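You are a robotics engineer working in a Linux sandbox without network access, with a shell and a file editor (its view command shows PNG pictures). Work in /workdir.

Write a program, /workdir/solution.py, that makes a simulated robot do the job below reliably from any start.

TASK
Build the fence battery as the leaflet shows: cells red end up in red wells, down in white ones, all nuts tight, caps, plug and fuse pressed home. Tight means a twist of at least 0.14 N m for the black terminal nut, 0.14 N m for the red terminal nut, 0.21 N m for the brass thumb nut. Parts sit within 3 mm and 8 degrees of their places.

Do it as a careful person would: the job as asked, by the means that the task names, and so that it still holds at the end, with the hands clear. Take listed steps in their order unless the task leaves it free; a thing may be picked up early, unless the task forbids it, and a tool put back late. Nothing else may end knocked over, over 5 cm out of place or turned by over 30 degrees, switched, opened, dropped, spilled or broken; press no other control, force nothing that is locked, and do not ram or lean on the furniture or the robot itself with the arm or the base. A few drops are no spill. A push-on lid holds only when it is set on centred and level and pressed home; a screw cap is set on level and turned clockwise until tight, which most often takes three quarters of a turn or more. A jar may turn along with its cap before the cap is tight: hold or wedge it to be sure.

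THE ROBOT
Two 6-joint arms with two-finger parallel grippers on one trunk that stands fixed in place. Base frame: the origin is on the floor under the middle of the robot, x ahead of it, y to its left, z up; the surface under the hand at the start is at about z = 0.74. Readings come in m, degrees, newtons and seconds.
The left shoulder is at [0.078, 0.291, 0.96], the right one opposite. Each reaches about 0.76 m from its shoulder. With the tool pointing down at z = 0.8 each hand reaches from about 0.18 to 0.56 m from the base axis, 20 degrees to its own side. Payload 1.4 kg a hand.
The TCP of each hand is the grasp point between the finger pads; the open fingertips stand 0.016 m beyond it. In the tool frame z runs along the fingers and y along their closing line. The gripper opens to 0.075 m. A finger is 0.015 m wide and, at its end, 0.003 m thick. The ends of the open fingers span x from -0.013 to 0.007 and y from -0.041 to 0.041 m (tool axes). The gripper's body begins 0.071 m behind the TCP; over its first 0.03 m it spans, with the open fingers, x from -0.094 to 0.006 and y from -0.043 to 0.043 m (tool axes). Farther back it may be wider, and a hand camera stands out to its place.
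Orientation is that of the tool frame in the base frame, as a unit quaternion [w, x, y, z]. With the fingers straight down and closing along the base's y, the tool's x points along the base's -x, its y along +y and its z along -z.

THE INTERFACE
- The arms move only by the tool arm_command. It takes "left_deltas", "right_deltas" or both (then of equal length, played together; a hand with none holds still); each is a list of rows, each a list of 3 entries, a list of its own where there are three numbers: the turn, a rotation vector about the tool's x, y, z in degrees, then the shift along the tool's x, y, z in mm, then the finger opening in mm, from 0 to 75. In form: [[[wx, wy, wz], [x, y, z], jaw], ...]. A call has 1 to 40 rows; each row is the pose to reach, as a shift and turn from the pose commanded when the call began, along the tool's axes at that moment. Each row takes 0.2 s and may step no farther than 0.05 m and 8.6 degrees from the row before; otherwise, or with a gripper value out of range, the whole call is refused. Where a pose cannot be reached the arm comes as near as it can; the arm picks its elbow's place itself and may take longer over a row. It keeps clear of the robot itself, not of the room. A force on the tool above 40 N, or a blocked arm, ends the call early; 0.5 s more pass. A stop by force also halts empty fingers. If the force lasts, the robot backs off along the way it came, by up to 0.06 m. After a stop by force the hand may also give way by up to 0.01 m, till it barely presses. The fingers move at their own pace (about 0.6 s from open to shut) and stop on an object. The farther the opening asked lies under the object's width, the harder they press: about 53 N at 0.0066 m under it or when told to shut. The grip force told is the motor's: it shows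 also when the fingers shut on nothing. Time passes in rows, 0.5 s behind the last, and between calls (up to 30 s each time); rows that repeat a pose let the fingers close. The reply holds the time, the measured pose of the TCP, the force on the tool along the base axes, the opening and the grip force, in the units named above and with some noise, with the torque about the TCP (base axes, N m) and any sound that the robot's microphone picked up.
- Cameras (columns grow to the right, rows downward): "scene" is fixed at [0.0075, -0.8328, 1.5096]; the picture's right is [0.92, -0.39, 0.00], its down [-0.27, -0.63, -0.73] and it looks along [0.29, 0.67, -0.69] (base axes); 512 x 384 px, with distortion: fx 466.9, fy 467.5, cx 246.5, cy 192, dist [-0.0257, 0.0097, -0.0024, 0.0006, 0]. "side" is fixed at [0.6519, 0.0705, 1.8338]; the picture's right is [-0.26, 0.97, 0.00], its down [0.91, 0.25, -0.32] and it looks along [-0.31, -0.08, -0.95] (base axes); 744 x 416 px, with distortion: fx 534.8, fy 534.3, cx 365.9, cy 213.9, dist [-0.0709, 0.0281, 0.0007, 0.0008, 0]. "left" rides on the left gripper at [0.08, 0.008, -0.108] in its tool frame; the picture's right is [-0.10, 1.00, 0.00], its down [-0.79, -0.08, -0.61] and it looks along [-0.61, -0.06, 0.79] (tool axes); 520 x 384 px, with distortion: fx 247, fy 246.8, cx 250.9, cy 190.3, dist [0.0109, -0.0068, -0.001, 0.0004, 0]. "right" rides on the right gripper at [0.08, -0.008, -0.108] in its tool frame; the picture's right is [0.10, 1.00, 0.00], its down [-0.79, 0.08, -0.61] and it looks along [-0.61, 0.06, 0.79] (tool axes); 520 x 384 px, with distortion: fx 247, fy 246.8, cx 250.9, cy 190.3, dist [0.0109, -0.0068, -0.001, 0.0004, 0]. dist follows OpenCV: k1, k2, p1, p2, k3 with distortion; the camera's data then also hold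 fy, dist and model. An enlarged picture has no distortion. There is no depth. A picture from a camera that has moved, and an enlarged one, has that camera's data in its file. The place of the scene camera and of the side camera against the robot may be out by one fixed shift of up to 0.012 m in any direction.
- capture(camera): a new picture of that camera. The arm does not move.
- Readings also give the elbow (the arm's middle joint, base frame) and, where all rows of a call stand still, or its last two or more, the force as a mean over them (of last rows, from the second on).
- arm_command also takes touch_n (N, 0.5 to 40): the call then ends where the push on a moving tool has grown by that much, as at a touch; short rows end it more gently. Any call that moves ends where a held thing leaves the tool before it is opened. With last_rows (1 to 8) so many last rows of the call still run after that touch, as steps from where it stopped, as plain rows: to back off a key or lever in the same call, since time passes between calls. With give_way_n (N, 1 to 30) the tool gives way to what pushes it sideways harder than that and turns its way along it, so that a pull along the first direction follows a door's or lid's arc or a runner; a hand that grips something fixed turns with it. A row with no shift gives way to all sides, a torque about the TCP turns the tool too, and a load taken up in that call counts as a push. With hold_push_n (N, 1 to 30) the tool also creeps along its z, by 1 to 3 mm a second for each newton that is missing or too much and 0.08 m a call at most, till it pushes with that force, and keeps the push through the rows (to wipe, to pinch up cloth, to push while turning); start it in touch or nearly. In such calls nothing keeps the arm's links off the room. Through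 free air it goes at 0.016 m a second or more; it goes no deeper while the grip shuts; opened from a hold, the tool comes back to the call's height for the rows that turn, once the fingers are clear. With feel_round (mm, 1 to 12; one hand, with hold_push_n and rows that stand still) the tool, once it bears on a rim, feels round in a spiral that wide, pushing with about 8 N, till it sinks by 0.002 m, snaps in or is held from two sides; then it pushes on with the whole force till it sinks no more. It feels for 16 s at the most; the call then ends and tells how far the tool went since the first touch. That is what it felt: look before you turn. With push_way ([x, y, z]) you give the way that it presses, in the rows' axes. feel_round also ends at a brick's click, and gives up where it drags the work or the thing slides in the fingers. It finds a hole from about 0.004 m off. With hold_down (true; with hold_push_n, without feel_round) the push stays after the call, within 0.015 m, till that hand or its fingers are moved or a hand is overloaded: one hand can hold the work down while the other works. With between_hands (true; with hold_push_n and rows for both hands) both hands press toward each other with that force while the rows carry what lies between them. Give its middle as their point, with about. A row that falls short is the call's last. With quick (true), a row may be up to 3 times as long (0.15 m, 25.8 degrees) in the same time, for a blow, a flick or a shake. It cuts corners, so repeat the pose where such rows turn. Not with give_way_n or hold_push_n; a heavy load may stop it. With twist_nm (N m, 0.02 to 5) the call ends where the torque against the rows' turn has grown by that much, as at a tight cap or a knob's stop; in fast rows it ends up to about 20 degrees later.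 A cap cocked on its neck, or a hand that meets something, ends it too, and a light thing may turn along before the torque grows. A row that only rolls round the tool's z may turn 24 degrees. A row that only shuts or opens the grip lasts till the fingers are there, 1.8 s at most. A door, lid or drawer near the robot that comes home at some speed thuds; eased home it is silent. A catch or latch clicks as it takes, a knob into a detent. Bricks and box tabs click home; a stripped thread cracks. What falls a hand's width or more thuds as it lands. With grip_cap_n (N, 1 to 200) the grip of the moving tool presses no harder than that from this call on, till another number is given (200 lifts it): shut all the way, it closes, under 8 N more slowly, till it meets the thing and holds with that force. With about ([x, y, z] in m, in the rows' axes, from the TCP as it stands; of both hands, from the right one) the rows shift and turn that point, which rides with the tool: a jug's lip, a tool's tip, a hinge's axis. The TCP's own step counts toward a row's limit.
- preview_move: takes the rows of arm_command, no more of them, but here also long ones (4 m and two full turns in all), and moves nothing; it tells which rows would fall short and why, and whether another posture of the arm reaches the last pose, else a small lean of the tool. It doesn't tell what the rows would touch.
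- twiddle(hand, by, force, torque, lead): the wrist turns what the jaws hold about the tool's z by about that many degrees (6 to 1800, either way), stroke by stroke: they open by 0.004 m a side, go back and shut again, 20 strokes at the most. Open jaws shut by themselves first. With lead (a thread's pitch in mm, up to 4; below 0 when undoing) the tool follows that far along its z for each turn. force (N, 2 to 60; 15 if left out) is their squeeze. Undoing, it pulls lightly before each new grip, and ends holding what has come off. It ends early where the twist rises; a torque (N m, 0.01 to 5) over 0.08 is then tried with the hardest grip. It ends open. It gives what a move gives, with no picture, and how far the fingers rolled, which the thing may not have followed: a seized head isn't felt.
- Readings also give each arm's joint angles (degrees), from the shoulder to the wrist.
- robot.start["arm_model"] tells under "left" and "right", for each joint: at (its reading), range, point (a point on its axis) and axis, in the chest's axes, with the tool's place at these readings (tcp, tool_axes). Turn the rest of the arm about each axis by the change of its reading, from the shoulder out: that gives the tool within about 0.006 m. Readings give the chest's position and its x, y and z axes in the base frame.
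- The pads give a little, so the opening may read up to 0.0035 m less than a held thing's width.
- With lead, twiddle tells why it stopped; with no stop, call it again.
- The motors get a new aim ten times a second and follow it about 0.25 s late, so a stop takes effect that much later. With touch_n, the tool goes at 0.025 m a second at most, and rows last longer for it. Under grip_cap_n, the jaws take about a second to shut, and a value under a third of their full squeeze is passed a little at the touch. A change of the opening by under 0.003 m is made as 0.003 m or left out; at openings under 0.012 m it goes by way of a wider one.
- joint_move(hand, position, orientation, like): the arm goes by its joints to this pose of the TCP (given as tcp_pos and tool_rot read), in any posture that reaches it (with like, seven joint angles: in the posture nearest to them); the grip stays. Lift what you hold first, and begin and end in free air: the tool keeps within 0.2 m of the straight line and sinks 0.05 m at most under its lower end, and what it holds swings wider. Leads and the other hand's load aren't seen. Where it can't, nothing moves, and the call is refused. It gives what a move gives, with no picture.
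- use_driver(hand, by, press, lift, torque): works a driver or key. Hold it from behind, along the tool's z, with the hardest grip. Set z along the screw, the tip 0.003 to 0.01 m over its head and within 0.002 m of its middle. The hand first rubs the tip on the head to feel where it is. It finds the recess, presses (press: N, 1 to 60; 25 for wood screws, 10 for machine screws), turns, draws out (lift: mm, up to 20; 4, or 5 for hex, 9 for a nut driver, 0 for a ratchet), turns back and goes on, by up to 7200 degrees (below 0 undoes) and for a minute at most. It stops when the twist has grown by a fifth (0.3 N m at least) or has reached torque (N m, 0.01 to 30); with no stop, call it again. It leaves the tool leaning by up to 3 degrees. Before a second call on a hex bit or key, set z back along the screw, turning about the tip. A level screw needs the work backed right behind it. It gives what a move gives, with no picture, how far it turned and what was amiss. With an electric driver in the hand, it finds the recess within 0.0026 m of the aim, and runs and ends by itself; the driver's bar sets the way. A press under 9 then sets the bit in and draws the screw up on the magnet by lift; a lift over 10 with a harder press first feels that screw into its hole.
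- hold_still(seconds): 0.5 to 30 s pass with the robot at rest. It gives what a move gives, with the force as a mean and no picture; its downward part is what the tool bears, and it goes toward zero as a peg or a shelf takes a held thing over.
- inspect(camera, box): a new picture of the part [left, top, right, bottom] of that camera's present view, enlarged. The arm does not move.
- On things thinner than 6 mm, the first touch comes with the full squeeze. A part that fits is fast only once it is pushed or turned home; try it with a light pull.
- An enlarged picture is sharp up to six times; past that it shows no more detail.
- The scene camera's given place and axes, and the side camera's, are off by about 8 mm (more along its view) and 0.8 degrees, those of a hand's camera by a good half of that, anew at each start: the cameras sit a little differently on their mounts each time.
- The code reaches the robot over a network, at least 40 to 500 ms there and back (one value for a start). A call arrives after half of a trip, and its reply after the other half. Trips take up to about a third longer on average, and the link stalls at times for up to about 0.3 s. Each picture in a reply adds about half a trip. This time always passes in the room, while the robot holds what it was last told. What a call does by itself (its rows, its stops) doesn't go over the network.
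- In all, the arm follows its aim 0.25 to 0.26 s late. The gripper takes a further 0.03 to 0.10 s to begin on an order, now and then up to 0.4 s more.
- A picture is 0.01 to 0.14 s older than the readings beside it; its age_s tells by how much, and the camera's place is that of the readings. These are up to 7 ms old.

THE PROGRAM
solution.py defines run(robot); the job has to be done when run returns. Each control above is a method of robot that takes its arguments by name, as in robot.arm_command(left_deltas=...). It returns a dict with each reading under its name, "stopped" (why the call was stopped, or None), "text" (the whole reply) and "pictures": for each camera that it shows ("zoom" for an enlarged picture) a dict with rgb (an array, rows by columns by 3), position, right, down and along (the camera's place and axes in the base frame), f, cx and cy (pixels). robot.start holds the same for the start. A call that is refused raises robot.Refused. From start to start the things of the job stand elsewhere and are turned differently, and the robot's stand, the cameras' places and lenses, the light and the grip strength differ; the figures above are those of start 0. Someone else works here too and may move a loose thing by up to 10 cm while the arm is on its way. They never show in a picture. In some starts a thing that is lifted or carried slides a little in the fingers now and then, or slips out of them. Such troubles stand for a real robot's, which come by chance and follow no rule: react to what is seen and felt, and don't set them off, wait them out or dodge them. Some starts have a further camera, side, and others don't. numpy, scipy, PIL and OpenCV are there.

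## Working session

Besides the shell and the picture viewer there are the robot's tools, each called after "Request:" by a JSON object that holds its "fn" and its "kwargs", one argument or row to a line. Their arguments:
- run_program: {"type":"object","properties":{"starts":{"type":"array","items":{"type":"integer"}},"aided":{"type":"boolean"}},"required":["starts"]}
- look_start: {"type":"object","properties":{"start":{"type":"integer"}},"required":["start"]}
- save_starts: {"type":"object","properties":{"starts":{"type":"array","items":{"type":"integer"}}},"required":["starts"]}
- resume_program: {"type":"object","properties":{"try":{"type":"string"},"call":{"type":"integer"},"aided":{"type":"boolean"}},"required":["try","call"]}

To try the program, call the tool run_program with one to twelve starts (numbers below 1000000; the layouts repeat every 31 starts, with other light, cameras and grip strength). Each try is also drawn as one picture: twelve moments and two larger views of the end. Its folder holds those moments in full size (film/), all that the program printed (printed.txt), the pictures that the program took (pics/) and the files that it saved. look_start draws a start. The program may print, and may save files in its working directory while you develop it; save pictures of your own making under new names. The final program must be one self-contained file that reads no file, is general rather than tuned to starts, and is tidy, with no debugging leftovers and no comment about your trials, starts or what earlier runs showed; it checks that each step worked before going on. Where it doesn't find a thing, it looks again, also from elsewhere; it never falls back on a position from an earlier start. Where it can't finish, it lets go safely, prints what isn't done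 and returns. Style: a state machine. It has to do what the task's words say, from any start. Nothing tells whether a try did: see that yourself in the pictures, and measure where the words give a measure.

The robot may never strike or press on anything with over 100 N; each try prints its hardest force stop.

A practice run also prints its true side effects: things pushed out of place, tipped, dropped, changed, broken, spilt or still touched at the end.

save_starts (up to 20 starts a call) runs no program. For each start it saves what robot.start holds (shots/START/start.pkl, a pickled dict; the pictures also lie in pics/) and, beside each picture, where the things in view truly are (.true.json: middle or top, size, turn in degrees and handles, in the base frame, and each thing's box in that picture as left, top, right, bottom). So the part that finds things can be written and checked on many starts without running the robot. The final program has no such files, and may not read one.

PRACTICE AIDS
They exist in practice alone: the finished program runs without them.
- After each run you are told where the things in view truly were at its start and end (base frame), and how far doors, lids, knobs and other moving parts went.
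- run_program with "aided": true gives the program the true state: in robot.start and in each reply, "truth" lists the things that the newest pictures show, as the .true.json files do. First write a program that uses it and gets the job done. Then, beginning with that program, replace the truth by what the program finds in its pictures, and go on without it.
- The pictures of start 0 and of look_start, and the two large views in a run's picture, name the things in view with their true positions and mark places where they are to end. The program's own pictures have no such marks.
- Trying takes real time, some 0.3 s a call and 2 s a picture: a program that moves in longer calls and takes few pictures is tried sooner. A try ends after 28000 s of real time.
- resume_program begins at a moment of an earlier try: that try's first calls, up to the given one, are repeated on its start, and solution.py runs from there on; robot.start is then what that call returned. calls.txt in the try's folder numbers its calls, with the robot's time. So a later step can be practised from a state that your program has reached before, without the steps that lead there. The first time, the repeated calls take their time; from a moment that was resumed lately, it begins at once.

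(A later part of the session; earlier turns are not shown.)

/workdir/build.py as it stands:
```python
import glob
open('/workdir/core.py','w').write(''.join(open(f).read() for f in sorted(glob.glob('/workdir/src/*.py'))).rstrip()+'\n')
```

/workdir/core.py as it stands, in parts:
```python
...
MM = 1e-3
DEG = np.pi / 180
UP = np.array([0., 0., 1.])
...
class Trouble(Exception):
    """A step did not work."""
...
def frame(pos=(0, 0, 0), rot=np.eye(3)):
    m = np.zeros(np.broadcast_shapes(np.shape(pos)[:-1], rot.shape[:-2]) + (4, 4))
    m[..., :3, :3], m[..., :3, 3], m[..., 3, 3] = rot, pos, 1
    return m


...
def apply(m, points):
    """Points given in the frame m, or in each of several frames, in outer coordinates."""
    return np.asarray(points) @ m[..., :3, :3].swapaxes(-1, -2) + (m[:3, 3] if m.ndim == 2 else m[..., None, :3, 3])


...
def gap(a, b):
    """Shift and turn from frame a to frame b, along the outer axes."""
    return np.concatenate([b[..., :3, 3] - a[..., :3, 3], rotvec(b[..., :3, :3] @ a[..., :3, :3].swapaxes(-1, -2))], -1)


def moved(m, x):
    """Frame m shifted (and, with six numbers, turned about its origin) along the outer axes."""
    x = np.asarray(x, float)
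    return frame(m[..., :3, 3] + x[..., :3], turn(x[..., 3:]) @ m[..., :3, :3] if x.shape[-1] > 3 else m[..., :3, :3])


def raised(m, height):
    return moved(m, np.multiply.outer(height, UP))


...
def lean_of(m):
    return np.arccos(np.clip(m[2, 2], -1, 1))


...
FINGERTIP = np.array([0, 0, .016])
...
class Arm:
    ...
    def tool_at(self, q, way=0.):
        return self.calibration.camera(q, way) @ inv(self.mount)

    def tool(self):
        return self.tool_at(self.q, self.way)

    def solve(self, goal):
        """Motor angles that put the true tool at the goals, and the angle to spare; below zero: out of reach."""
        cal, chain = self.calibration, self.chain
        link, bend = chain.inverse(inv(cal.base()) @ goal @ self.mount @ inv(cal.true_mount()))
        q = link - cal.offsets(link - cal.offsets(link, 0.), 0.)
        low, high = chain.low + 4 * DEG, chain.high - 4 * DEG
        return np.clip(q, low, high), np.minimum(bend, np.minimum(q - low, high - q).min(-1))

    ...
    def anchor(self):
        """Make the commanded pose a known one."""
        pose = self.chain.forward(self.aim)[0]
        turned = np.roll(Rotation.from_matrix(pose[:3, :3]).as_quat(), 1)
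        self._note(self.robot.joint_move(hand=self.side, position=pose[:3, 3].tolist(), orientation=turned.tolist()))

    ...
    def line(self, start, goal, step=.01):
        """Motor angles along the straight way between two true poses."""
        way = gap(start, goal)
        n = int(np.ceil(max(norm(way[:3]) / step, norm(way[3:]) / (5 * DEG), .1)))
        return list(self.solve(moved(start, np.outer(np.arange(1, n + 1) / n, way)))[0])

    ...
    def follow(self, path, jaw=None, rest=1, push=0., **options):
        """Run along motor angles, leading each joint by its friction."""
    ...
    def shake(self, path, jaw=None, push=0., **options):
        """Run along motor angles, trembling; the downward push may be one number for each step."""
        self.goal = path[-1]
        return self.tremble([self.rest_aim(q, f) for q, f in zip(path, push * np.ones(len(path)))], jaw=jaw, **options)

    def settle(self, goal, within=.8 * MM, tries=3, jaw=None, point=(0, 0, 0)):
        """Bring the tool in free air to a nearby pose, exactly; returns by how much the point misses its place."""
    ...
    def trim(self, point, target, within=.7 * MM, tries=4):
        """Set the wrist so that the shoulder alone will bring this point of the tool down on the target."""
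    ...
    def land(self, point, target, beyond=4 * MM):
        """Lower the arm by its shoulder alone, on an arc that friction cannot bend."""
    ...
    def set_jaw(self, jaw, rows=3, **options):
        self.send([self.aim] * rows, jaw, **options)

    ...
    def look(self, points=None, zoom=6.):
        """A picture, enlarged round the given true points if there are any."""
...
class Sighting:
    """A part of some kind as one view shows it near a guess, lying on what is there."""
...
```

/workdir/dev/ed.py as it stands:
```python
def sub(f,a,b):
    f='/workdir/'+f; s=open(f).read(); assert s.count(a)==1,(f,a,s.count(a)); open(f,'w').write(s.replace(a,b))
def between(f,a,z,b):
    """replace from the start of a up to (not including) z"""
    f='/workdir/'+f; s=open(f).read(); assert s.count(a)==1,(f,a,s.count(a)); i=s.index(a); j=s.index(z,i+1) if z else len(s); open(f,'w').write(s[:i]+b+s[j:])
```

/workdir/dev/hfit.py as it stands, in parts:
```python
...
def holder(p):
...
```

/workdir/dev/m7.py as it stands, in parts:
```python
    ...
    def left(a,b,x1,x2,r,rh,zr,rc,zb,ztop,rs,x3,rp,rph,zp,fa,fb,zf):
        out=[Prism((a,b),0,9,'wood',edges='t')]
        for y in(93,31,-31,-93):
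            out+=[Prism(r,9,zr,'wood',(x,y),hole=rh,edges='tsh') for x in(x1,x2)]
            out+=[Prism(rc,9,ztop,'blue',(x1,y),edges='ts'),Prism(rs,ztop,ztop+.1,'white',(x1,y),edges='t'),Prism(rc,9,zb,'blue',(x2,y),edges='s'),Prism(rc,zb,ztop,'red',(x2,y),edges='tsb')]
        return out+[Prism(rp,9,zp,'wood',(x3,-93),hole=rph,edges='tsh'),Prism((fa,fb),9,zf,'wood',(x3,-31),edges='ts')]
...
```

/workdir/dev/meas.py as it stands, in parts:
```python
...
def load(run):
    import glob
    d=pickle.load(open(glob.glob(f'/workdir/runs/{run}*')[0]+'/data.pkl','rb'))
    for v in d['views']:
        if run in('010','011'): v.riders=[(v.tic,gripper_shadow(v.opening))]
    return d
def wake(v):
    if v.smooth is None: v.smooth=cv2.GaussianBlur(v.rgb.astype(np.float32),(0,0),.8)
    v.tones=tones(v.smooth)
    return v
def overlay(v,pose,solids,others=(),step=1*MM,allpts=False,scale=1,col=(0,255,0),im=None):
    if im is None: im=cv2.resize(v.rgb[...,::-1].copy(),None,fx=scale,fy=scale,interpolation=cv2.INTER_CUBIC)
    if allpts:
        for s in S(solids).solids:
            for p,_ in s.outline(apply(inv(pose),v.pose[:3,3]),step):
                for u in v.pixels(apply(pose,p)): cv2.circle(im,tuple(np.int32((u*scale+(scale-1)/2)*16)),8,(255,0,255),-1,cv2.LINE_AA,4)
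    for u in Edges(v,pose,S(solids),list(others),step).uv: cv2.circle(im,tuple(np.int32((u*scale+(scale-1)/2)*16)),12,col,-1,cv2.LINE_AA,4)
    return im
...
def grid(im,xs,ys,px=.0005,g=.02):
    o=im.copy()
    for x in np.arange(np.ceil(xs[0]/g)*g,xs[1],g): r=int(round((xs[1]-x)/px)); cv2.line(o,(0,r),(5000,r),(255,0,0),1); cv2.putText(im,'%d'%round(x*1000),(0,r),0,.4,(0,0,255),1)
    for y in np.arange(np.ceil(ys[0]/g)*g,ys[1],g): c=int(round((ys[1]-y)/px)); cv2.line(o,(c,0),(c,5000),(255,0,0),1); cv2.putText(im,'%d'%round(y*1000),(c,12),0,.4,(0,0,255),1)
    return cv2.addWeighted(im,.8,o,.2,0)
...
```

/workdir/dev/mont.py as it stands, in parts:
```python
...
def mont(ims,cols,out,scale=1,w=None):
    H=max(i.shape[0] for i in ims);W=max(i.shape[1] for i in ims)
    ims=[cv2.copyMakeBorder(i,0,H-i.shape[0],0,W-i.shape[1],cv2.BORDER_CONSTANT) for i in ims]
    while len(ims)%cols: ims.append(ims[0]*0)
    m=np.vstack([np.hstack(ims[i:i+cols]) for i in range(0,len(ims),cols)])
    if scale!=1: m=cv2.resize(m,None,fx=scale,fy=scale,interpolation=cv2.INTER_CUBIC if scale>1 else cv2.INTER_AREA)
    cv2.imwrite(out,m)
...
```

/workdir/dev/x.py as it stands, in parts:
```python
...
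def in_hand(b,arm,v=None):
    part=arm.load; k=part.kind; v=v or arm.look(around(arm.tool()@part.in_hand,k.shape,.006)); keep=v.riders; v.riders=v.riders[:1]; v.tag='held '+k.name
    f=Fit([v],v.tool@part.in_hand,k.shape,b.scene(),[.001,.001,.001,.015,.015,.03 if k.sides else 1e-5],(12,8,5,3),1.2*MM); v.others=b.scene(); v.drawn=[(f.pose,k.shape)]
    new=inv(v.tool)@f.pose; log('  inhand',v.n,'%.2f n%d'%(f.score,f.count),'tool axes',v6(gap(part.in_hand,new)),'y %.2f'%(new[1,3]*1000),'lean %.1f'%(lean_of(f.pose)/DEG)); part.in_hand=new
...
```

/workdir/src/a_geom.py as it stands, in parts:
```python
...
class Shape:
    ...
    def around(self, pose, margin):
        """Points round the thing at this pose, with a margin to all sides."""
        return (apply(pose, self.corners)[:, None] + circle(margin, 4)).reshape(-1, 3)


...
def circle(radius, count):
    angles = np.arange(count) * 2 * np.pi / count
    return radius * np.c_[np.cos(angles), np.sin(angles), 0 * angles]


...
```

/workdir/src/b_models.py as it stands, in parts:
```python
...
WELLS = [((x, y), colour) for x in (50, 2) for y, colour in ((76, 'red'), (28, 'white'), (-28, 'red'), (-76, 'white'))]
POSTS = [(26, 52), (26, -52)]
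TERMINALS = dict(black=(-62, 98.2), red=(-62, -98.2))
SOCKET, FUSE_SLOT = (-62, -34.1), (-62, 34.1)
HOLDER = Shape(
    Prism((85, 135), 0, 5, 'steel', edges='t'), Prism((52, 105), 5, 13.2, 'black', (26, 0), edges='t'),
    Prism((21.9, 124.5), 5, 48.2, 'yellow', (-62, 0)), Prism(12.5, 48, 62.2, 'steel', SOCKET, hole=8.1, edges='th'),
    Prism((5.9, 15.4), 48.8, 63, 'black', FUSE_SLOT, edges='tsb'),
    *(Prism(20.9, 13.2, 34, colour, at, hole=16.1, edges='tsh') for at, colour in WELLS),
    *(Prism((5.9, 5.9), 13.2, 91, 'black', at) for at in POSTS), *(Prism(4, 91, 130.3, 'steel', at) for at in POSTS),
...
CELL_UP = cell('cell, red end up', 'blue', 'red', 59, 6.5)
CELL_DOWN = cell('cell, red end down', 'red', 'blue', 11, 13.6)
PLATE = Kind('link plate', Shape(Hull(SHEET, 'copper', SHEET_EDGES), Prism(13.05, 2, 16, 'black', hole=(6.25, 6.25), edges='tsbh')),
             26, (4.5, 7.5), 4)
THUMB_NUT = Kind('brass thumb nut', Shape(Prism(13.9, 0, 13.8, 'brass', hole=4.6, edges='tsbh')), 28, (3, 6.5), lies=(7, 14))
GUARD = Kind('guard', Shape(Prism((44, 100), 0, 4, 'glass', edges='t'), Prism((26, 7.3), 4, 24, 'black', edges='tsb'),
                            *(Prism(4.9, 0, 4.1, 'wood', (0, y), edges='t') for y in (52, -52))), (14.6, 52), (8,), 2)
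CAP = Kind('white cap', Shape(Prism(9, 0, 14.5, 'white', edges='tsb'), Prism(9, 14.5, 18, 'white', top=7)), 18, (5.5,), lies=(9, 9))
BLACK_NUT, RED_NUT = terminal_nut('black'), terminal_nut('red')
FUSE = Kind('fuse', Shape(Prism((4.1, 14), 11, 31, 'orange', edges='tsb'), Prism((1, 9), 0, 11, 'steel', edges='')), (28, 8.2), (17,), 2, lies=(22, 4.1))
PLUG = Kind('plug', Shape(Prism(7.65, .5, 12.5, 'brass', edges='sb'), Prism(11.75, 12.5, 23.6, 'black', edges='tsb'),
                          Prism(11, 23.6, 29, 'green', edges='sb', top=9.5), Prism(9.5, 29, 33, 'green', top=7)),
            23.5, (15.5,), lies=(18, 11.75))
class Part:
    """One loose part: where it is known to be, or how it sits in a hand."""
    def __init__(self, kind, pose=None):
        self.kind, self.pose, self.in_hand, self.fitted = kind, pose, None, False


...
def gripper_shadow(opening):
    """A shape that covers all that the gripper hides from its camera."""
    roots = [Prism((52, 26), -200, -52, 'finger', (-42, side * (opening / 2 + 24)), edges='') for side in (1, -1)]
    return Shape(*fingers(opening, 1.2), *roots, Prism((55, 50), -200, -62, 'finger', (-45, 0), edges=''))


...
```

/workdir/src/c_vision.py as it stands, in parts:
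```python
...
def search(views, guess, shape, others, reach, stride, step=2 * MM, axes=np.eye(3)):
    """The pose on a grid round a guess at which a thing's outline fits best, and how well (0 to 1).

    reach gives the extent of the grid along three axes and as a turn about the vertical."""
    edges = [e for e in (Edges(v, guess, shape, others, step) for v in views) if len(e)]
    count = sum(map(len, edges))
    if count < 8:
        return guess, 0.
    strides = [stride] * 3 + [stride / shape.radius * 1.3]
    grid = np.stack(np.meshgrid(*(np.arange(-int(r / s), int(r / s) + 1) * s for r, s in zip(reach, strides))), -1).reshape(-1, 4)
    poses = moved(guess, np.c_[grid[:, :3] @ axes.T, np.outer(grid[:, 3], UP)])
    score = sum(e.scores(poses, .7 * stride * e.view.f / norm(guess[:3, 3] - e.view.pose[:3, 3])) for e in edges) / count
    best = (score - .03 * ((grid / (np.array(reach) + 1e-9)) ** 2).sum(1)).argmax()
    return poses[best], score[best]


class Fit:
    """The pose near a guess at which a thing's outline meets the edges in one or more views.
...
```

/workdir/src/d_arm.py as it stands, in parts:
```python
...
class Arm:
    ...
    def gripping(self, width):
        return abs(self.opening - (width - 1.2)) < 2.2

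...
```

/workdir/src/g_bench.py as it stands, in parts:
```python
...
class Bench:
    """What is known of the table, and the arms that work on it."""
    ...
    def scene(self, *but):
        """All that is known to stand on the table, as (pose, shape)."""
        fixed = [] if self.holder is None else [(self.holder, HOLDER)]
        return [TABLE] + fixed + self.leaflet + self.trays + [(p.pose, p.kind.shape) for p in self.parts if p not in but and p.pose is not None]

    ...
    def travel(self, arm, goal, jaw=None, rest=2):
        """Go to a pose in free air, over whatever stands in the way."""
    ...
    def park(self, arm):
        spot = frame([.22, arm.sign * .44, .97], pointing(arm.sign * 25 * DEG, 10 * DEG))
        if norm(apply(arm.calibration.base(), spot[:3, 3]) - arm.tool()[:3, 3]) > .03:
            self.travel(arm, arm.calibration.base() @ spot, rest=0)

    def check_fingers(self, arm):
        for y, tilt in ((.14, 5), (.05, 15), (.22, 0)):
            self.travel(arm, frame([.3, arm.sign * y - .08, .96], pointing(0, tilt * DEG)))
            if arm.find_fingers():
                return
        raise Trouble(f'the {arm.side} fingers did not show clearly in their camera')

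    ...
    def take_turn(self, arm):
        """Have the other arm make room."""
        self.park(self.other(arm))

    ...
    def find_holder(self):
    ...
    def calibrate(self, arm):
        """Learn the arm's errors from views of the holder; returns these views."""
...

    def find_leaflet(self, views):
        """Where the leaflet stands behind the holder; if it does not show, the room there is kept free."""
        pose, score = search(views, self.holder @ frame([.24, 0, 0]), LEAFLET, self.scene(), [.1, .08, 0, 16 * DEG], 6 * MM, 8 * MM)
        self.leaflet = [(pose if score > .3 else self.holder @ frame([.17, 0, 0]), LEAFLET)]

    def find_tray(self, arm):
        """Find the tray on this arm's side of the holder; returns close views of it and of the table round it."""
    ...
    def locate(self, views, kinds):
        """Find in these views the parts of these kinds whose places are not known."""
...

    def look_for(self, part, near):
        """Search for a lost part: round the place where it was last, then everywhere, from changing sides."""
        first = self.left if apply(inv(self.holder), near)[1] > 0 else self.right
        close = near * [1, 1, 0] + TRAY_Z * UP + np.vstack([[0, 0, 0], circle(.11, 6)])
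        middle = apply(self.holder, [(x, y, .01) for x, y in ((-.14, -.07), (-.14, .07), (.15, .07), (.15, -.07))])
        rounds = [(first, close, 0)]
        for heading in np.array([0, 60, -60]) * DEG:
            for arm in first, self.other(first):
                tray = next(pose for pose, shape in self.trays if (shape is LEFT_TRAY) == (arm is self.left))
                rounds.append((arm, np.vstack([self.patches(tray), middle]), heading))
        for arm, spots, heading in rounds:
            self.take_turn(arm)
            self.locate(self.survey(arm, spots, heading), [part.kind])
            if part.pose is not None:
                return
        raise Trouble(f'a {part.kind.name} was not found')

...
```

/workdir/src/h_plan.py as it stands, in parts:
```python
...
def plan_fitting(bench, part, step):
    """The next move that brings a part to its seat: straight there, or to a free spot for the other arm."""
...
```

```bash
cd /workdir; echo; cat dev/meas.py; cat dev/mont.py
```

```text
"""multi-view measurement of a model: per solid (radius/half widths, top radius, z0, z1, hole)"""
import sys,pickle,copy; sys.path[:0]=['/workdir','/workdir/dev']
from core import *
from mont import mont
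np.set_printoptions(precision=2,suppress=True,linewidth=200)
CUR=[]
S=lambda s:s if isinstance(s,Shape) else Shape(*s)
def load(run):
    import glob
    d=pickle.load(open(glob.glob(f'/workdir/runs/{run}*')[0]+'/data.pkl','rb'))
    for v in d['views']:
        if run in('010','011'): v.riders=[(v.tic,gripper_shadow(v.opening))]
    return d
def wake(v):
    if v.smooth is None: v.smooth=cv2.GaussianBlur(v.rgb.astype(np.float32),(0,0),.8)
    v.tones=tones(v.smooth)
    return v
def overlay(v,pose,solids,others=(),step=1*MM,allpts=False,scale=1,col=(0,255,0),im=None):
    if im is None: im=cv2.resize(v.rgb[...,::-1].copy(),None,fx=scale,fy=scale,interpolation=cv2.INTER_CUBIC)
    if allpts:
        for s in S(solids).solids:
            for p,_ in s.outline(apply(inv(pose),v.pose[:3,3]),step):
                for u in v.pixels(apply(pose,p)): cv2.circle(im,tuple(np.int32((u*scale+(scale-1)/2)*16)),8,(255,0,255),-1,cv2.LINE_AA,4)
    for u in Edges(v,pose,S(solids),list(others),step).uv: cv2.circle(im,tuple(np.int32((u*scale+(scale-1)/2)*16)),12,col,-1,cv2.LINE_AA,4)
    return im
def measure(views,pose,make,p0,free,others,spread,reaches=(14,8,5,4,3,3),step=1*MM,cam=(.4*MM,.08*DEG),ps=1.):
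    """make(**p)->solids; free: names"""
    p=dict(p0); views=[copy.copy(wake(v)) for v in views]; n=len(views); nf=len(free)
    tot=np.zeros(6+nf+6*n); sp=np.r_[spread,[ps]*nf,np.tile([cam[0]]*3+[cam[1]]*3,n)]
    for reach in reaches:
        J=[];PL=[];WT=[]
        for i,v in enumerate(views):
            global CUR; CUR[:]=[v]; solids=make(**p)
            e=Edges(v,pose,S(solids),others,step)
            if not len(e): continue
            j=np.zeros((len(e),len(tot))); j[:,:6]=e.slopes(); eye=apply(inv(pose),v.pose[:3,3])
            base=np.concatenate([q for s in solids for q,_ in s.outline(eye,step)])
            idx=np.array([np.abs(base-q).sum(1).argmin() for q in e.points])
            for k,name in enumerate(free):
                for h in(1e-3,-1e-3):
                    b2=np.concatenate([q for s in make(**{**p,name:p[name]+h}) for q,_ in s.outline(eye,step)])
                    if len(b2)==len(base): break
                else: continue
                j[:,6+k]=((v.pixels(apply(pose,b2[idx]))-e.uv)*e.normal).sum(1)/h
            for k,x in enumerate(np.eye(6)*1e-5):
                v2=copy.copy(v); v2.pose=v.pose@screw(x); j[:,6+nf+6*i+k]=((v2.pixels(apply(pose,e.points))-e.uv)*e.normal).sum(1)/1e-5
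            pl,wt=e.peaks(reach); J.append(j);PL.append(pl);WT.append(wt)
        J,PL,WT=map(np.concatenate,(J,PL,WT)); x=np.zeros(len(tot)); prior=np.diag(1/sp**2)
        for blur in np.geomspace(reach*.6,max(.6,reach*.15),8):
            w=WT*np.exp(-.5*((PL-(J@x)[:,None])/blur)**2); t=w.sum(1); f=t/(t+.15); W=J.T*f/(blur**2+.3); H=W@J+prior
            x=np.linalg.solve(H,W@((w*PL).sum(1)/(t+1e-9))-prior@tot)
        tot+=x; pose=pose@screw(x[:6])
        for k,name in enumerate(free): p[name]+=x[6+k]
        for i,v in enumerate(views): v.pose=v.pose@screw(x[6+nf+6*i:12+nf+6*i])
    sd=np.sqrt(np.diag(np.linalg.inv(H)))[6:6+nf]
    print('score %.2f'%f.mean(),' '.join('%s=%.2f(%.2f)'%(k,p[k],s) for k,s in zip(free,sd)),'pos',pose[:3,3]*1000,'lean %.1f'%(lean_of(pose)/DEG))
    return p,pose,views
def start(views,pose,solids,others,reach=60):
    for v in views[:1]:
        s,sc=Edges(wake(v),pose,S(solids),others,1.5*MM).best_shift(reach,3); pose=slide(v,pose,s)
    return pose
WOOD=(np.eye(4),Shape(Prism((3000,3000),700,749,'wood',edges='')))

def ortho(views,pose,xs,ys,px=.0005):
    Y,X=np.meshgrid(np.arange(ys[1],ys[0],-px),np.arange(xs[1],xs[0],-px)); P=apply(pose,np.stack([X,Y,0*X],-1))
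    out=np.zeros(X.shape+(3,),np.uint8); best=np.zeros(X.shape)
    for v in views:
        uv=v.pixels(P).astype(np.float32); w=unit(v.pose[:3,3]-P)[...,2]*v.inside(uv); m=w>best; best[m]=w[m]
        out[m]=cv2.remap(v.rgb[...,::-1],uv[...,0],uv[...,1],cv2.INTER_LINEAR)[m]
    return out
def grid(im,xs,ys,px=.0005,g=.02):
    o=im.copy()
    for x in np.arange(np.ceil(xs[0]/g)*g,xs[1],g): r=int(round((xs[1]-x)/px)); cv2.line(o,(0,r),(5000,r),(255,0,0),1); cv2.putText(im,'%d'%round(x*1000),(0,r),0,.4,(0,0,255),1)
    for y in np.arange(np.ceil(ys[0]/g)*g,ys[1],g): c=int(round((ys[1]-y)/px)); cv2.line(o,(c,0),(c,5000),(255,0,0),1); cv2.putText(im,'%d'%round(y*1000),(c,12),0,.4,(0,0,255),1)
    return cv2.addWeighted(im,.8,o,.2,0)
def truth_world(d):
    th=[t for t in d['truth'] if t['name']=='cell holder'][0]
    return d['holder']@inv(level([*th['centre'][:2],.74],(th['yaw']+90)*DEG))
import sys,cv2,numpy as np,pickle
def mont(ims,cols,out,scale=1,w=None):
    H=max(i.shape[0] for i in ims);W=max(i.shape[1] for i in ims)
    ims=[cv2.copyMakeBorder(i,0,H-i.shape[0],0,W-i.shape[1],cv2.BORDER_CONSTANT) for i in ims]
    while len(ims)%cols: ims.append(ims[0]*0)
    m=np.vstack([np.hstack(ims[i:i+cols]) for i in range(0,len(ims),cols)])
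    if scale!=1: m=cv2.resize(m,None,fx=scale,fy=scale,interpolation=cv2.INTER_CUBIC if scale>1 else cv2.INTER_AREA)
    cv2.imwrite(out,m)
if __name__=='__main__':
    import glob
    d=glob.glob(f'/workdir/runs/{sys.argv[1]}*')[0]; fs=sorted(glob.glob(d+'/pics/*.png')); fs=[f for f in fs if '/000_' not in f]
    idx=eval('np.r_['+sys.argv[2]+']'); ims=[]
    for i in idx:
        im=cv2.imread(fs[i]); cv2.putText(im,str(i),(3,18),0,.6,(0,255,255),2); ims.append(im)
    mont(ims,int(sys.argv[3]),'/workdir/v/a.png',float(sys.argv[4]) if len(sys.argv)>4 else 1)
```

View /workdir/start0/pics/000_scene.png

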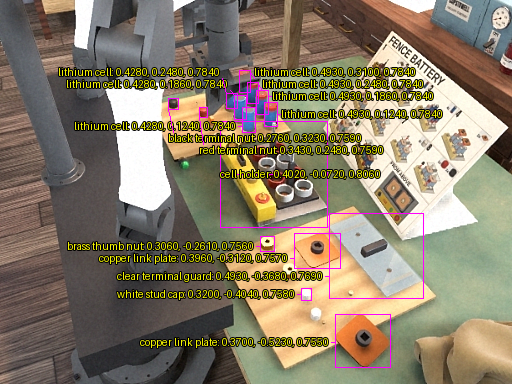

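```bash
cd /workdir && cat > src/i_work.py <<'EOF'


# ---------------------------------------------------------------- handling one part

class Step:
    """One step of the leaflet: a kind of part and its seat on the holder, in mm.

    mouth: the height at which its foot first meets the holder; push: the force that takes it home;
    twist: the torque that makes it tight."""

    def __init__(self, kind, at, z, mouth, push=3., twist=0.):
        self.kind, self.seat, self.mouth = kind, frame(np.r_[at, z] * MM), (mouth - z) * MM
        self.push, self.twist = push, twist


STEPS = [*(Step(CELL_UP, at, 14, 34) for at, colour in WELLS if colour == 'red'),
         *(Step(CELL_DOWN, at, 14, 34) for at, colour in WELLS if colour == 'white'),
         *(Step(PLATE, at, 84, 131) for at in POSTS),
         *(Step(THUMB_NUT, at, 100, 131, twist=.21) for at in POSTS),
         Step(GUARD, (26, 0), 114, 131),
         *(Step(CAP, at, 118, 131, push=28) for at in POSTS),
         Step(RED_NUT, TERMINALS['red'], 54, 68, twist=.14), Step(BLACK_NUT, TERMINALS['black'], 54, 68, twist=.14),
         Step(FUSE, FUSE_SLOT, 52, 63, push=28), Step(PLUG, SOCKET, 49.8, 62.2, push=28)]


class Carry:
    """One part on its way, in one hand."""

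    def __init__(self, bench, part, move):
        self.bench, self.part, self.kind, self.move, self.arm = bench, part, part.kind, move, move.arm
        self.target = move.target

    # -- picking up

    def reach_over(self, pose):
        """How far the fingertips come below the top of the part when they hold it at this pose."""
        return apply(pose, self.kind.shape.corners)[:, 2].max() - apply(pose @ self.move.grip, FINGERTIP)[2]

    def sight(self, reach):
        """Look at the resting part again; returns how far it lies from where it was thought to be."""
        part = self.part
        view = self.arm.look(self.kind.shape.around(part.pose, reach + 3 * MM))
        seen = Sighting(view, self.kind, part.pose, self.bench.scene(part), reach)
        if seen.score < .2:
            self.bench.lose(part)
            raise Trouble(f'the {self.kind.name} is not where it was seen')
        change, part.pose = gap(part.pose, seen.pose), seen.pose
        return norm(change * [1, 1, .5, .04, .04, .04])

    def approach(self):
        """Bring the open hand over the part; True if it lies as the move was planned for."""
        pose = self.part.pose
        self.bench.take_turn(self.arm)
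        self.bench.travel(self.arm, raised(pose @ self.move.grip, self.reach_over(pose) + .018), self.move.open_to)
        return self.sight(10 * MM) < 7 * MM

    def glide(self, goal, step=4 * MM, push=0.):
        self.arm.shake(self.arm.line(self.arm.tool_at(self.arm.goal), goal, step), push=push)

    def grasp(self):
        arm, part, grip = self.arm, self.part, self.move.grip
        arm.settle(raised(part.pose @ grip, self.reach_over(part.pose) + 6 * MM), 1.2 * MM, 2)
        self.glide(part.pose @ grip)
        self.sight(5 * MM)
        if norm(gap(part.pose @ grip, arm.tool())[:3] * [1, .7, .7]) > 2 * MM:
            arm.settle(part.pose @ grip, 1.2 * MM, 2)
        self.shut()
        self.glide(raised(arm.tool(), .03), 6 * MM)
        self.measure()

    def shut(self, force=200):
        """Close the fingers on the part, which squares it up between the pads."""
        arm, part, planned = self.arm, self.part, inv(self.move.grip)
        arm.set_jaw(0, grip_cap_n=force)
        if not arm.gripping(self.move.width):
            raise Trouble(f'the fingers did not close on the {self.kind.name} as they should')
        part.in_hand = moved(planned, gap(planned, inv(arm.tool()) @ part.pose) * [1, 0, 1, 0, 1, 0])
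        part.pose, arm.load = None, part

    def held(self):
        """The pose of the part in the hand."""
        if not self.arm.gripping(self.move.width):
            raise Trouble(f'the {self.kind.name} left the fingers')
        return self.arm.tool() @ self.part.in_hand

    def measure(self):
        """See how the part sits in the hand."""
        shape, others = self.kind.shape, self.bench.scene()
        view = self.arm.look(shape.around(self.held(), 8 * MM))
        view.riders = view.riders[:1]
        guess = search([view], view.tool @ self.part.in_hand, shape, others, [.011, .011, 0, .15], MM, 2 * MM, view.tool[:3, [2, 0, 1]])[0]
        fit = Fit([view], guess, shape, others, [.0015] * 3 + [.02, .02, .04 if self.kind.sides else 1e-5], (10, 6, 4, 3), 1.2 * MM)
        if fit.score > .3:
            self.part.in_hand = inv(view.tool) @ fit.pose

    # -- putting down

    def tool_for(self, pose):
        return pose @ inv(self.part.in_hand)

    def bring(self, height):
        """Carry the part to this height over its target."""
        self.bench.travel(self.arm, self.tool_for(raised(self.target, height + .012)))
        self.held()
        self.arm.settle(self.tool_for(raised(self.target, height)), 2 * MM, 2)

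    def set_down(self):
        self.bring(.015)
        self.measure()
        self.glide(self.tool_for(raised(self.target, -2 * MM)), 3 * MM, 1.)

    def let_go(self, jaw):
        arm, part = self.arm, self.part
        part.pose, part.in_hand, arm.load = arm.tool() @ part.in_hand, None, None
        arm.follow([arm.q])
        arm.set_jaw(jaw)

    def withdraw(self):
        self.glide(raised(self.arm.tool(), self.reach_over(self.part.pose) + .012), 6 * MM)

    # -- fitting

    def aim(self):
        """Measure the seat and the held part; returns how far the part lies from its seat."""
        self.target = self.bench.see_holder(self.arm, self.move.target) @ self.move.target
        self.measure()
        return gap(self.target, self.held())

    def enter(self, step):
        """Feel the part into the mouth of its seat."""
        arm = self.arm
        for offset in np.vstack([np.zeros((2, 3)), circle(2 * MM, 4), circle(3.5 * MM, 6)]):
            mouth, foot = moved(self.target, offset + step.mouth * UP), self.part.in_hand[:3, 3]
            arm.settle(self.tool_for(raised(mouth, 7 * MM)), 3 * MM, 2, point=foot)
            arm.trim(foot, mouth[:3, 3])
            arm.land(foot, mouth[:3, 3])
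            arm.shake([arm.solve(self.tool_for(raised(mouth, -3 * MM)))[0]] * 4, push=np.array([.5, 1.5, 2.5, 2.5]))
            if self.aim()[2] < step.mouth - 2.5 * MM:
                return
        raise Trouble(f'the {self.kind.name} did not go into its place')

    def slide_home(self, push):
        path = self.arm.line(self.arm.tool(), self.tool_for(self.target), 3 * MM)
        self.arm.shake(path + path[-1:] * 2, push=push)
EOF
cat > src/j_job.py <<'EOF'


# ---------------------------------------------------------------- the job

class Job:
    """The state machine: each state is a method that returns the next state."""

    PATIENCE = 8

    def __init__(self, robot):
        self.bench, self.todo, self.troubles = Bench(robot), list(STEPS), 0
        self.bench.parts = [Part(step.kind) for step in STEPS]
        self.refused, self.carry, self.part, self.state = robot.Refused, None, None, self.prepare

    def run(self):
        while self.state:
            try:
                self.state = self.state()
            except (Trouble, self.refused) as trouble:
                print('Trouble:', trouble)
                self.troubles += 1
                self.state = self.recover

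    def prepare(self):
        bench = self.bench
        for arm in bench.left, bench.right:
            arm.anchor()
            bench.take_turn(arm)
            bench.check_fingers(arm)
            arm.set_jaw(75, 1)
        bench.find_holder()
        return self.survey

    def survey(self):
        bench = self.bench
        for arm, kinds in ((bench.right, (GUARD, PLATE, THUMB_NUT, CAP)),
                           (bench.left, (CELL_UP, CELL_DOWN, RED_NUT, BLACK_NUT, PLUG, FUSE))):
            bench.take_turn(arm)
            views = bench.calibrate(arm)
            if not bench.leaflet:
                bench.find_leaflet(views)
            tiles = bench.find_tray(arm)
            bench.locate(tiles + views, kinds)
        return self.choose

    def choose(self):
        if not self.todo:
            return self.finish
        step = self.todo[0]
        seat = (self.bench.holder @ step.seat)[:3, 3]
        if self.part is None:
            loose = [p for p in self.bench.parts if p.kind is step.kind and not p.fitted]
            self.part = min(loose, key=lambda p: np.inf if p.pose is None else norm(p.pose[:3, 3] - seat))
        return self.search if self.part.pose is None else self.approach

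    def search(self):
        self.bench.look_for(self.part)
        return self.approach

    def approach(self):
        self.carry = Carry(self.bench, self.part, plan_fitting(self.bench, self.part, self.todo[0]))
        return self.grasp if self.carry.approach() else self.approach

    def grasp(self):
        self.carry.grasp()
        return self.insert if self.carry.move.final else self.set_down

    def set_down(self):
        self.carry.set_down()
        self.carry.let_go(self.carry.move.release_to)
        self.carry.withdraw()
        return self.approach

    def insert(self):
        step = self.todo[0]
        self.carry.bring(step.mouth + 8 * MM)
        self.carry.aim()
        self.carry.enter(step)
        return self.seat

    def seat(self):
        self.carry.slide_home(self.todo[0].push)
        return self.release

    def release(self):
        self.carry.aim()
        self.carry.let_go(self.carry.move.release_to)
        self.carry.withdraw()
        return self.check

    def check(self):
        self.part.pose, self.part.fitted = self.carry.move.target, True
        self.todo.pop(0)
        self.part, self.carry, self.troubles = None, None, 0
        return self.choose

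    def recover(self):
        return None

    def finish(self):
        for arm in self.bench.left, self.bench.right:
            self.bench.park(arm)
        return None


def run(robot):
    Job(robot).run()
EOF
python3 - <<'EOF'
import sys; sys.path[:0]=['/workdir/dev']
from ed import *
sub('src/c_vision.py',"and as a turn about the vertical.","and as a turn about the last of them.")
sub('src/c_vision.py',"np.outer(grid[:, 3], UP)","np.outer(grid[:, 3], axes[:, 2])")
sub('src/b_models.py',"""        self.kind, self.pose, self.in_hand, self.fitted = kind, pose, None, False""","""        self.kind, self.pose, self.in_hand, self.fitted, self.last_seen = kind, pose, None, False, None""")
sub('src/g_bench.py',"""    def look_for(self, part, near):
        \"\"\"Search for a lost part: round the place where it was last, then everywhere, from changing sides.\"\"\"
""","""    def lose(self, part):
        part.last_seen, part.pose = part.pose[:3, 3], None

    def look_for(self, part):
        \"\"\"Search for a lost part: round the place where it was last, then everywhere, from changing sides.\"\"\"
        near = self.trays[part.kind not in (GUARD, PLATE, THUMB_NUT, CAP)][0][:3, 3] if part.last_seen is None else part.last_seen
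""")
sub('src/g_bench.py',"""    def find_leaflet(self, views):""","""    def see_holder(self, arm, near):
        \"\"\"The motion that takes the holder, round this pose, from where it should be to where this arm sees it.\"\"\"
        corners = apply(self.holder, HOLDER.corners)
        view = arm.look(corners[norm((corners - near[:3, 3])[:, :2], axis=1) < .1], 3)
        fit = Fit([view], self.holder, HOLDER, self.scene()[2:], [.002] * 3 + [.004] * 3, (8, 5, 3), 2 * MM)
        return fit.pose @ inv(self.holder)

    def find_leaflet(self, views):""")
EOF
cat > dev/rec.py <<'EOF'
"""dev wrapper: logs views, fits and calls"""
import sys,pickle,time,os,glob,traceback; sys.path[:0]=['/workdir','/workdir/dev']
import core; from core import *
np.set_printoptions(precision=1,suppress=True,linewidth=200)
LOG=open('log.txt','w'); VIEWS=[]; CALLS=[]; G={'t':0,'b':None}
def log(*a): print(*a,file=LOG,flush=True)
def v6(x): return np.r_[x[:3]*1000,x[3:]/DEG]
START=int(os.getcwd().split('start')[-1].split('_')[0]) if 'start' in os.getcwd() else 0
def wrapm(cls,name):
    def deco(g):
        f=getattr(cls,name); setattr(cls,name,lambda s,*a,**k:g(f,s,*a,**k))
    return deco
@wrapm(Arm,'look')
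def _(f,s,*a,**k):
    v=f(s,*a,**k); v.n=len(VIEWS); v.side=s.side; v.opening=s.opening; v.tag=sys._getframe(2).f_code.co_name; v.drawn=[]; v.rid=v.riders
    for w in VIEWS[-60:-59]: w.smooth=w.tones=None
    VIEWS.append(v); return v
@wrapm(Arm,'send')
def _(f,s,aims,jaw=None,**k):
    ok=f(s,aims,jaw,**k); r=s.reply; G['t']=r['time']
    CALLS.append(dict(side=s.side,n=len(aims),aim=np.array(aims[-1]),goal=s.goal,sag=s.sag,q=s.q,F=s.force,T=np.array(r[s.side+'_ft_torque']),t=r['time'],ok=ok,tool=s.tool(),opening=s.opening))
    return ok
@wrapm(Bench,'learn_from')
def _(f,s,arm,view,fit):
    T=view.tool; f(s,arm,view,fit); log('  learn',view.n,arm.side,'score %.2f n %d'%(fit.score,fit.count),v6(gap(T,s.holder@inv(fit.pose)@T)))
@wrapm(Fit,'__init__')
def _(f,s,views,guess,shape,others,*a,**k):
    f(s,views,guess,shape,others,*a,**k); G['fit']=s
    if len(views)==1 and hasattr(views[0],'drawn'): views[0].drawn.append((s.pose,NAMES.get(id(shape),shape),s.score))
@wrapm(Sighting,'__init__')
def _(f,s,view,kind,guess,*a,**k):
    f(s,view,kind,guess,*a,**k); s.fit=G['fit'].score
    if getattr(view,'tag','') not in('survey','calibrate','find_tray'): log('  sight',view.n,'%.2f (fit %.2f)'%(s.score,s.fit),v6(gap(guess,s.pose)))
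@wrapm(Arm,'find_fingers')
def _(f,s):
    ok=f(s); log('  fingers',s.side,'%.2f'%G['fit'].score,v6(gap(s.given_mount,s.mount))); return ok
@wrapm(Bench,'see_holder')
def _(f,s,arm,near,*a):
    m=f(s,arm,near,*a); log('  holder',VIEWS[-1].n,'%.2f n%d'%(G['fit'].score,G['fit'].count),v6(gap(near,m@near))); return m
@wrapm(Bench,'locate')
def _(f,s,views,kinds):
    t=time.process_time(); f(s,views,kinds)
    for p in s.parts:
        if p.kind in kinds and not p.fitted: log('  part',p.kind.name,None if p.pose is None else ((inv(s.holder)@p.pose)[:3,3]*1000,'lean %.0f'%(lean_of(p.pose)/DEG)))
    log('  locate cpu %.1f'%(time.process_time()-t))
@wrapm(Carry,'__init__')
def _(f,s,b,part,m):
    f(s,b,part,m); take=part.pose@m.grip; put=m.target@m.grip; H=lambda T:np.arctan2(-T[0,1],T[1,1])/DEG
    log('  plan',part.kind.name,m.arm.side,'final' if m.final else 'via','cost %.1f tilt %.0f open %d rel %d head %.0f>%.0f sweep %.0f hold %.1f'%(m.cost,np.arccos(-take[2,2])/DEG,m.open_to,m.release_to,H(take),H(put),m.sweep/DEG,apply(m.grip,FINGERTIP)[2]*1000))
@wrapm(Carry,'measure')
def _(f,s):
    old=s.part.in_hand; r=f(s); log('  inhand',VIEWS[-1].n,'%.2f n%d'%(G['fit'].score,G['fit'].count),v6(gap(old,s.part.in_hand)),'y %.1f'%(s.part.in_hand[1,3]*1000),'open %.1f'%s.arm.opening); return r
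@wrapm(Carry,'aim')
def _(f,s):
    r=f(s); log('  AIM',v6(r),'F',s.arm.force); return r
@wrapm(Carry,'glide')
def _(f,s,goal,*a,**k):
    f(s,goal,*a,**k); log('  glide',v6(gap(goal,s.arm.tool())),'F',s.arm.force)
@wrapm(Carry,'shut')
def _(f,s,*a,**k):
    t=s.arm.tool()
    try: f(s,*a,**k)
    finally: log('  shut %.1f %.0fN'%(s.arm.opening,s.arm.reply[s.arm.side+'_gripper_force']),v6(gap(t,s.arm.tool())))
KINDS={k.name:k for k in vars(core).values() if isinstance(k,Kind)}
NAMES={id(k.shape):n for n,k in KINDS.items()}; NAMES.update({id(v):n for n,v in vars(core).items() if isinstance(v,Shape)})
def dump(b,name='data.pkl',**extra):
    vs=[copy(v) for v in VIEWS]
    for v in vs: v.smooth=v.tones=None; v.rgb=cv2.imencode('.png',v.rgb)[1]; v.riders=v.rid=None
    pickle.dump(dict(views=vs,holder=b.holder,calls=CALLS,cal={a.side:a.calibration for a in(b.left,b.right)},**extra),open(name,'wb'))
class Counted:
    def __init__(s,robot,n=0): s.r=robot; s.n=n; s.start=robot.start; s.Refused=robot.Refused
    def __getattr__(s,k):
        f=getattr(s.r,k)
        def g(**kw):
            s.n+=1; r=f(**kw)
            if k not in('inspect','capture'):
                extra=[l for l in r['text'].split('\n') if not l.startswith(('left','right','time','chest'))]
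                if extra or r['stopped']: log('    !',s.n,r['time'],r['stopped'],extra)
            return r
        return g
class P(pickle.Pickler):
    def persistent_id(s,o):
        if isinstance(o,Kind): return ('k',o.name)
        if isinstance(o,Shape) and id(o) in NAMES: return ('s',NAMES[id(o)])
        if isinstance(o,Step): return ('t',[i for i,x in enumerate(STEPS) if x is o][0])
        if isinstance(o,Counted): return ('r',0)
def save(job):
    b=job.bench; r=b.left.robot; st,ref=job.state,job.refused; job.state=st.__name__; job.refused=None
    for a in(b.left,b.right): a.reply={k:v for k,v in a.reply.items() if k!='pictures'}
    P(open('ck_%d.pkl'%r.n,'wb')).dump(job); job.state,job.refused=st,ref
def shape_of(n): return KINDS[n].shape if n in KINDS else getattr(core,n)
def restore(robot,run,n):
    r=Counted(robot,n)
    class U(pickle.Unpickler):
        def persistent_load(s,p): return {'k':KINDS.get,'s':shape_of,'t':lambda i:STEPS[i],'r':lambda i:r}[p[0]](p[1])
    job=U(open(glob.glob(f'/workdir/runs/{run}*')[0]+'/ck_%d.pkl'%n,'rb')).load(); job.refused=robot.Refused; job.state=getattr(job,job.state); return job
def drive(job,until=None):
    """Job.run with logs and checkpoints"""
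    try:
        while job.state and not(until and until(job)):
            log('==',job.state.__name__,job.todo[0].kind.name if job.todo else '','call',job.bench.left.robot.n,'t %.0f cpu %.0f'%(G['t'],time.process_time())); save(job)
            try: job.state=job.state()
            except (Trouble,job.refused) as e:
                log('TROUBLE',e); print('Trouble',e); job.troubles+=1; job.state=job.recover
    except Exception: log(traceback.format_exc()); print('CRASH',traceback.format_exc()[-300:])
    finally: dump(job.bench)
EOF
cat > dev/show.py <<'EOF'
"""show.py RUN idx cols scale [plain] : views of data.pkl with the fitted outlines"""
import sys,glob,pickle; sys.path[:0]=['/workdir/dev','/workdir']
import core; from meas import *
KINDS={k.name:k for k in vars(core).values() if isinstance(k,Kind)}
def shape_of(n): return n if not isinstance(n,str) else KINDS[n].shape if n in KINDS else getattr(core,n)
def views_of(run):
    d=pickle.load(open(glob.glob(f'/workdir/runs/{run}*')[0]+'/data.pkl','rb'))
    def get(i):
        v=copy([w for w in d['views'] if w.n==i][0]); v.rgb=cv2.imdecode(v.rgb,1); v.riders=[(inv(d['cal'][v.side].mount),gripper_shadow(v.opening))]; return wake(v)
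    return d,get
if __name__=='__main__':
    d,get=views_of(sys.argv[1]); ims=[]
    for i in eval('np.r_['+sys.argv[2]+']'):
        v=get(i); im=v.rgb[...,::-1].copy()
        if len(sys.argv)<6:
            for pose,shape,sc in v.drawn: im=overlay(v,pose,shape_of(shape),[],im=im,step=2*MM)
        cv2.putText(im,'%d %s'%(i,v.tag),(3,18),0,.6,(0,255,255),2); ims.append(im)
    mont(ims,int(sys.argv[3]),'/workdir/v/a.png',float(sys.argv[4]))
EOF
python3 build.py && cat > solution.py <<'EOF'
import sys; sys.path[:0]=['/workdir/dev']
from rec import *
def run(robot):
    job=Job(Counted(robot))
    if START==3: job.todo=STEPS[-4:]
    drive(job,(lambda j:j.state.__name__=='insert') if START==3 else (lambda j:j.todo[0].kind is THUMB_NUT))
EOF
mkdir -p /tmp/t && cd /tmp/t && python3 -c "
import sys; sys.path[:0]=['/workdir']
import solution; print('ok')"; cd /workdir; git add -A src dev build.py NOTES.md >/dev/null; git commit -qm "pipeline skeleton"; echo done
```

```text
ok
donebash: git: command not found
bash: git: command not found
```

Request:
{"fn": "run_program", "kwargs": {
  "starts": [0,3]
}}

```text
start 0: the program ran to its end; ended at 200 s after 113 calls; force stops 0; side effects: none; picture: runs/018_start0/film.png
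truly, at the start (base frame, m): cell holder middle [0.402, -0.072, 0.806], turned -92.0 degrees; lithium cell middle [0.493, 0.124, 0.784], turned -90.0 degrees; lithium cell middle [0.428, 0.124, 0.784], turned 90.0 degrees; lithium cell middle [0.493, 0.186, 0.784], turned -90.0 degrees; lithium cell middle [0.428, 0.186, 0.784], turned 90.0 degrees; lithium cell middle [0.493, 0.248, 0.784], turned -90.0 degrees; lithium cell middle [0.428, 0.248, 0.784], turned 90.0 degrees; lithium cell middle [0.493, 0.31, 0.784], turned -90.0 degrees; lithium cell middle [0.428, 0.31, 0.784], turned 90.0 degrees; copper link plate middle [0.396, -0.312, 0.757], turned -87.0 degrees; copper link plate middle [0.37, -0.523, 0.755], turned -162.0 degrees; clear terminal guard middle [0.493, -0.368, 0.769], turned -87.0 degrees; black terminal nut middle [0.276, 0.323, 0.759], turned -156.0 degrees; red terminal nut middle [0.343, 0.248, 0.759], turned -90.0 degrees; brass thumb nut middle [0.306, -0.261, 0.756], turned 15.0 degrees; white stud cap middle [0.32, -0.404, 0.758], turned -87.0 degrees
truly, at the end (base frame, m): cell holder middle [0.402, -0.072, 0.806], turned -92.0 degrees; lithium cell middle [0.493, 0.124, 0.784], turned -90.0 degrees; lithium cell middle [0.428, 0.124, 0.784], turned 90.0 degrees; lithium cell middle [0.493, 0.186, 0.784], turned -90.0 degrees; lithium cell middle [0.428, 0.186, 0.784], turned 90.0 degrees; lithium cell middle [0.493, 0.248, 0.784], turned -90.0 degrees; lithium cell middle [0.428, 0.248, 0.784], turned 90.0 degrees; lithium cell middle [0.493, 0.31, 0.784], turned -90.0 degrees; lithium cell middle [0.428, 0.31, 0.784], turned 90.0 degrees; copper link plate middle [0.396, -0.312, 0.757], turned -87.0 degrees; copper link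 plate middle [0.37, -0.523, 0.755], turned -162.0 degrees; clear terminal guard middle [0.493, -0.368, 0.769], turned -87.0 degrees; black terminal nut middle [0.276, 0.323, 0.759], turned -156.0 degrees; red terminal nut middle [0.343, 0.248, 0.759], turned -90.0 degrees; brass thumb nut middle [0.306, -0.261, 0.756], turned 15.0 degrees; white stud cap middle [0.32, -0.404, 0.758], turned -87.0 degrees
  return um.subtract(
Trouble the cell, red end up is not where it was seen

start 3: the program ran to its end; ended at 226 s after 120 calls; force stops 0; side effects: pack knob red is still touched; picture: runs/018_start3/film.png
truly, at the start (base frame, m): cell holder middle [0.499, -0.034, 0.806], turned -91.0 degrees; lithium cell middle [0.646, 0.172, 0.784], turned -91.0 degrees; lithium cell middle [0.581, 0.173, 0.784], turned 89.0 degrees; lithium cell middle [0.647, 0.234, 0.784], turned -91.0 degrees; lithium cell middle [0.582, 0.235, 0.784], turned 89.0 degrees; lithium cell middle [0.649, 0.295, 0.784], turned -91.0 degrees; lithium cell middle [0.584, 0.297, 0.784], turned 89.0 degrees; lithium cell middle [0.65, 0.357, 0.784], turned -91.0 degrees; lithium cell middle [0.585, 0.359, 0.784], turned 89.0 degrees; copper link plate middle [0.543, -0.27, 0.757], turned -90.0 degrees; copper link plate middle [0.543, -0.39, 0.757], turned -90.0 degrees; clear terminal guard middle [0.638, -0.33, 0.769], turned -90.0 degrees; black terminal nut middle [0.469, 0.37, 0.759], turned -123.0 degrees; red terminal nut middle [0.499, 0.299, 0.759], turned -91.0 degrees; brass thumb nut middle [0.463, -0.234, 0.756], turned -90.0 degrees; white stud cap middle [0.464, -0.393, 0.758], turned 75.0 degrees
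truly, at the end (base frame, m): cell holder middle [0.499, -0.034, 0.806], turned -91.0 degrees; lithium cell middle [0.646, 0.172, 0.784], turned -91.0 degrees; lithium cell middle [0.581, 0.173, 0.784], turned 89.0 degrees; lithium cell middle [0.647, 0.233, 0.784], turned -91.0 degrees; lithium cell middle [0.582, 0.235, 0.784], turned 89.0 degrees; lithium cell middle [0.648, 0.295, 0.784], turned -91.0 degrees; lithium cell middle [0.583, 0.297, 0.784], turned 89.0 degrees; lithium cell middle [0.65, 0.357, 0.784], turned -91.0 degrees; lithium cell middle [0.585, 0.359, 0.784], turned 89.0 degrees; copper link plate middle [0.543, -0.27, 0.757], turned -90.0 degrees; copper link plate middle [0.543, -0.39, 0.757], turned -90.0 degrees; clear terminal guard middle [0.638, -0.33, 0.769], turned -90.0 degrees; black terminal nut middle [0.469, 0.37, 0.759], turned -123.0 degrees; red terminal nut middle [0.497, 0.299, 0.788], turned -91.0 degrees; brass thumb nut middle [0.463, -0.234, 0.756], turned -90.0 degrees; white stud cap middle [0.464, -0.393, 0.758], turned 75.0 degrees
  return um.subtract(
```

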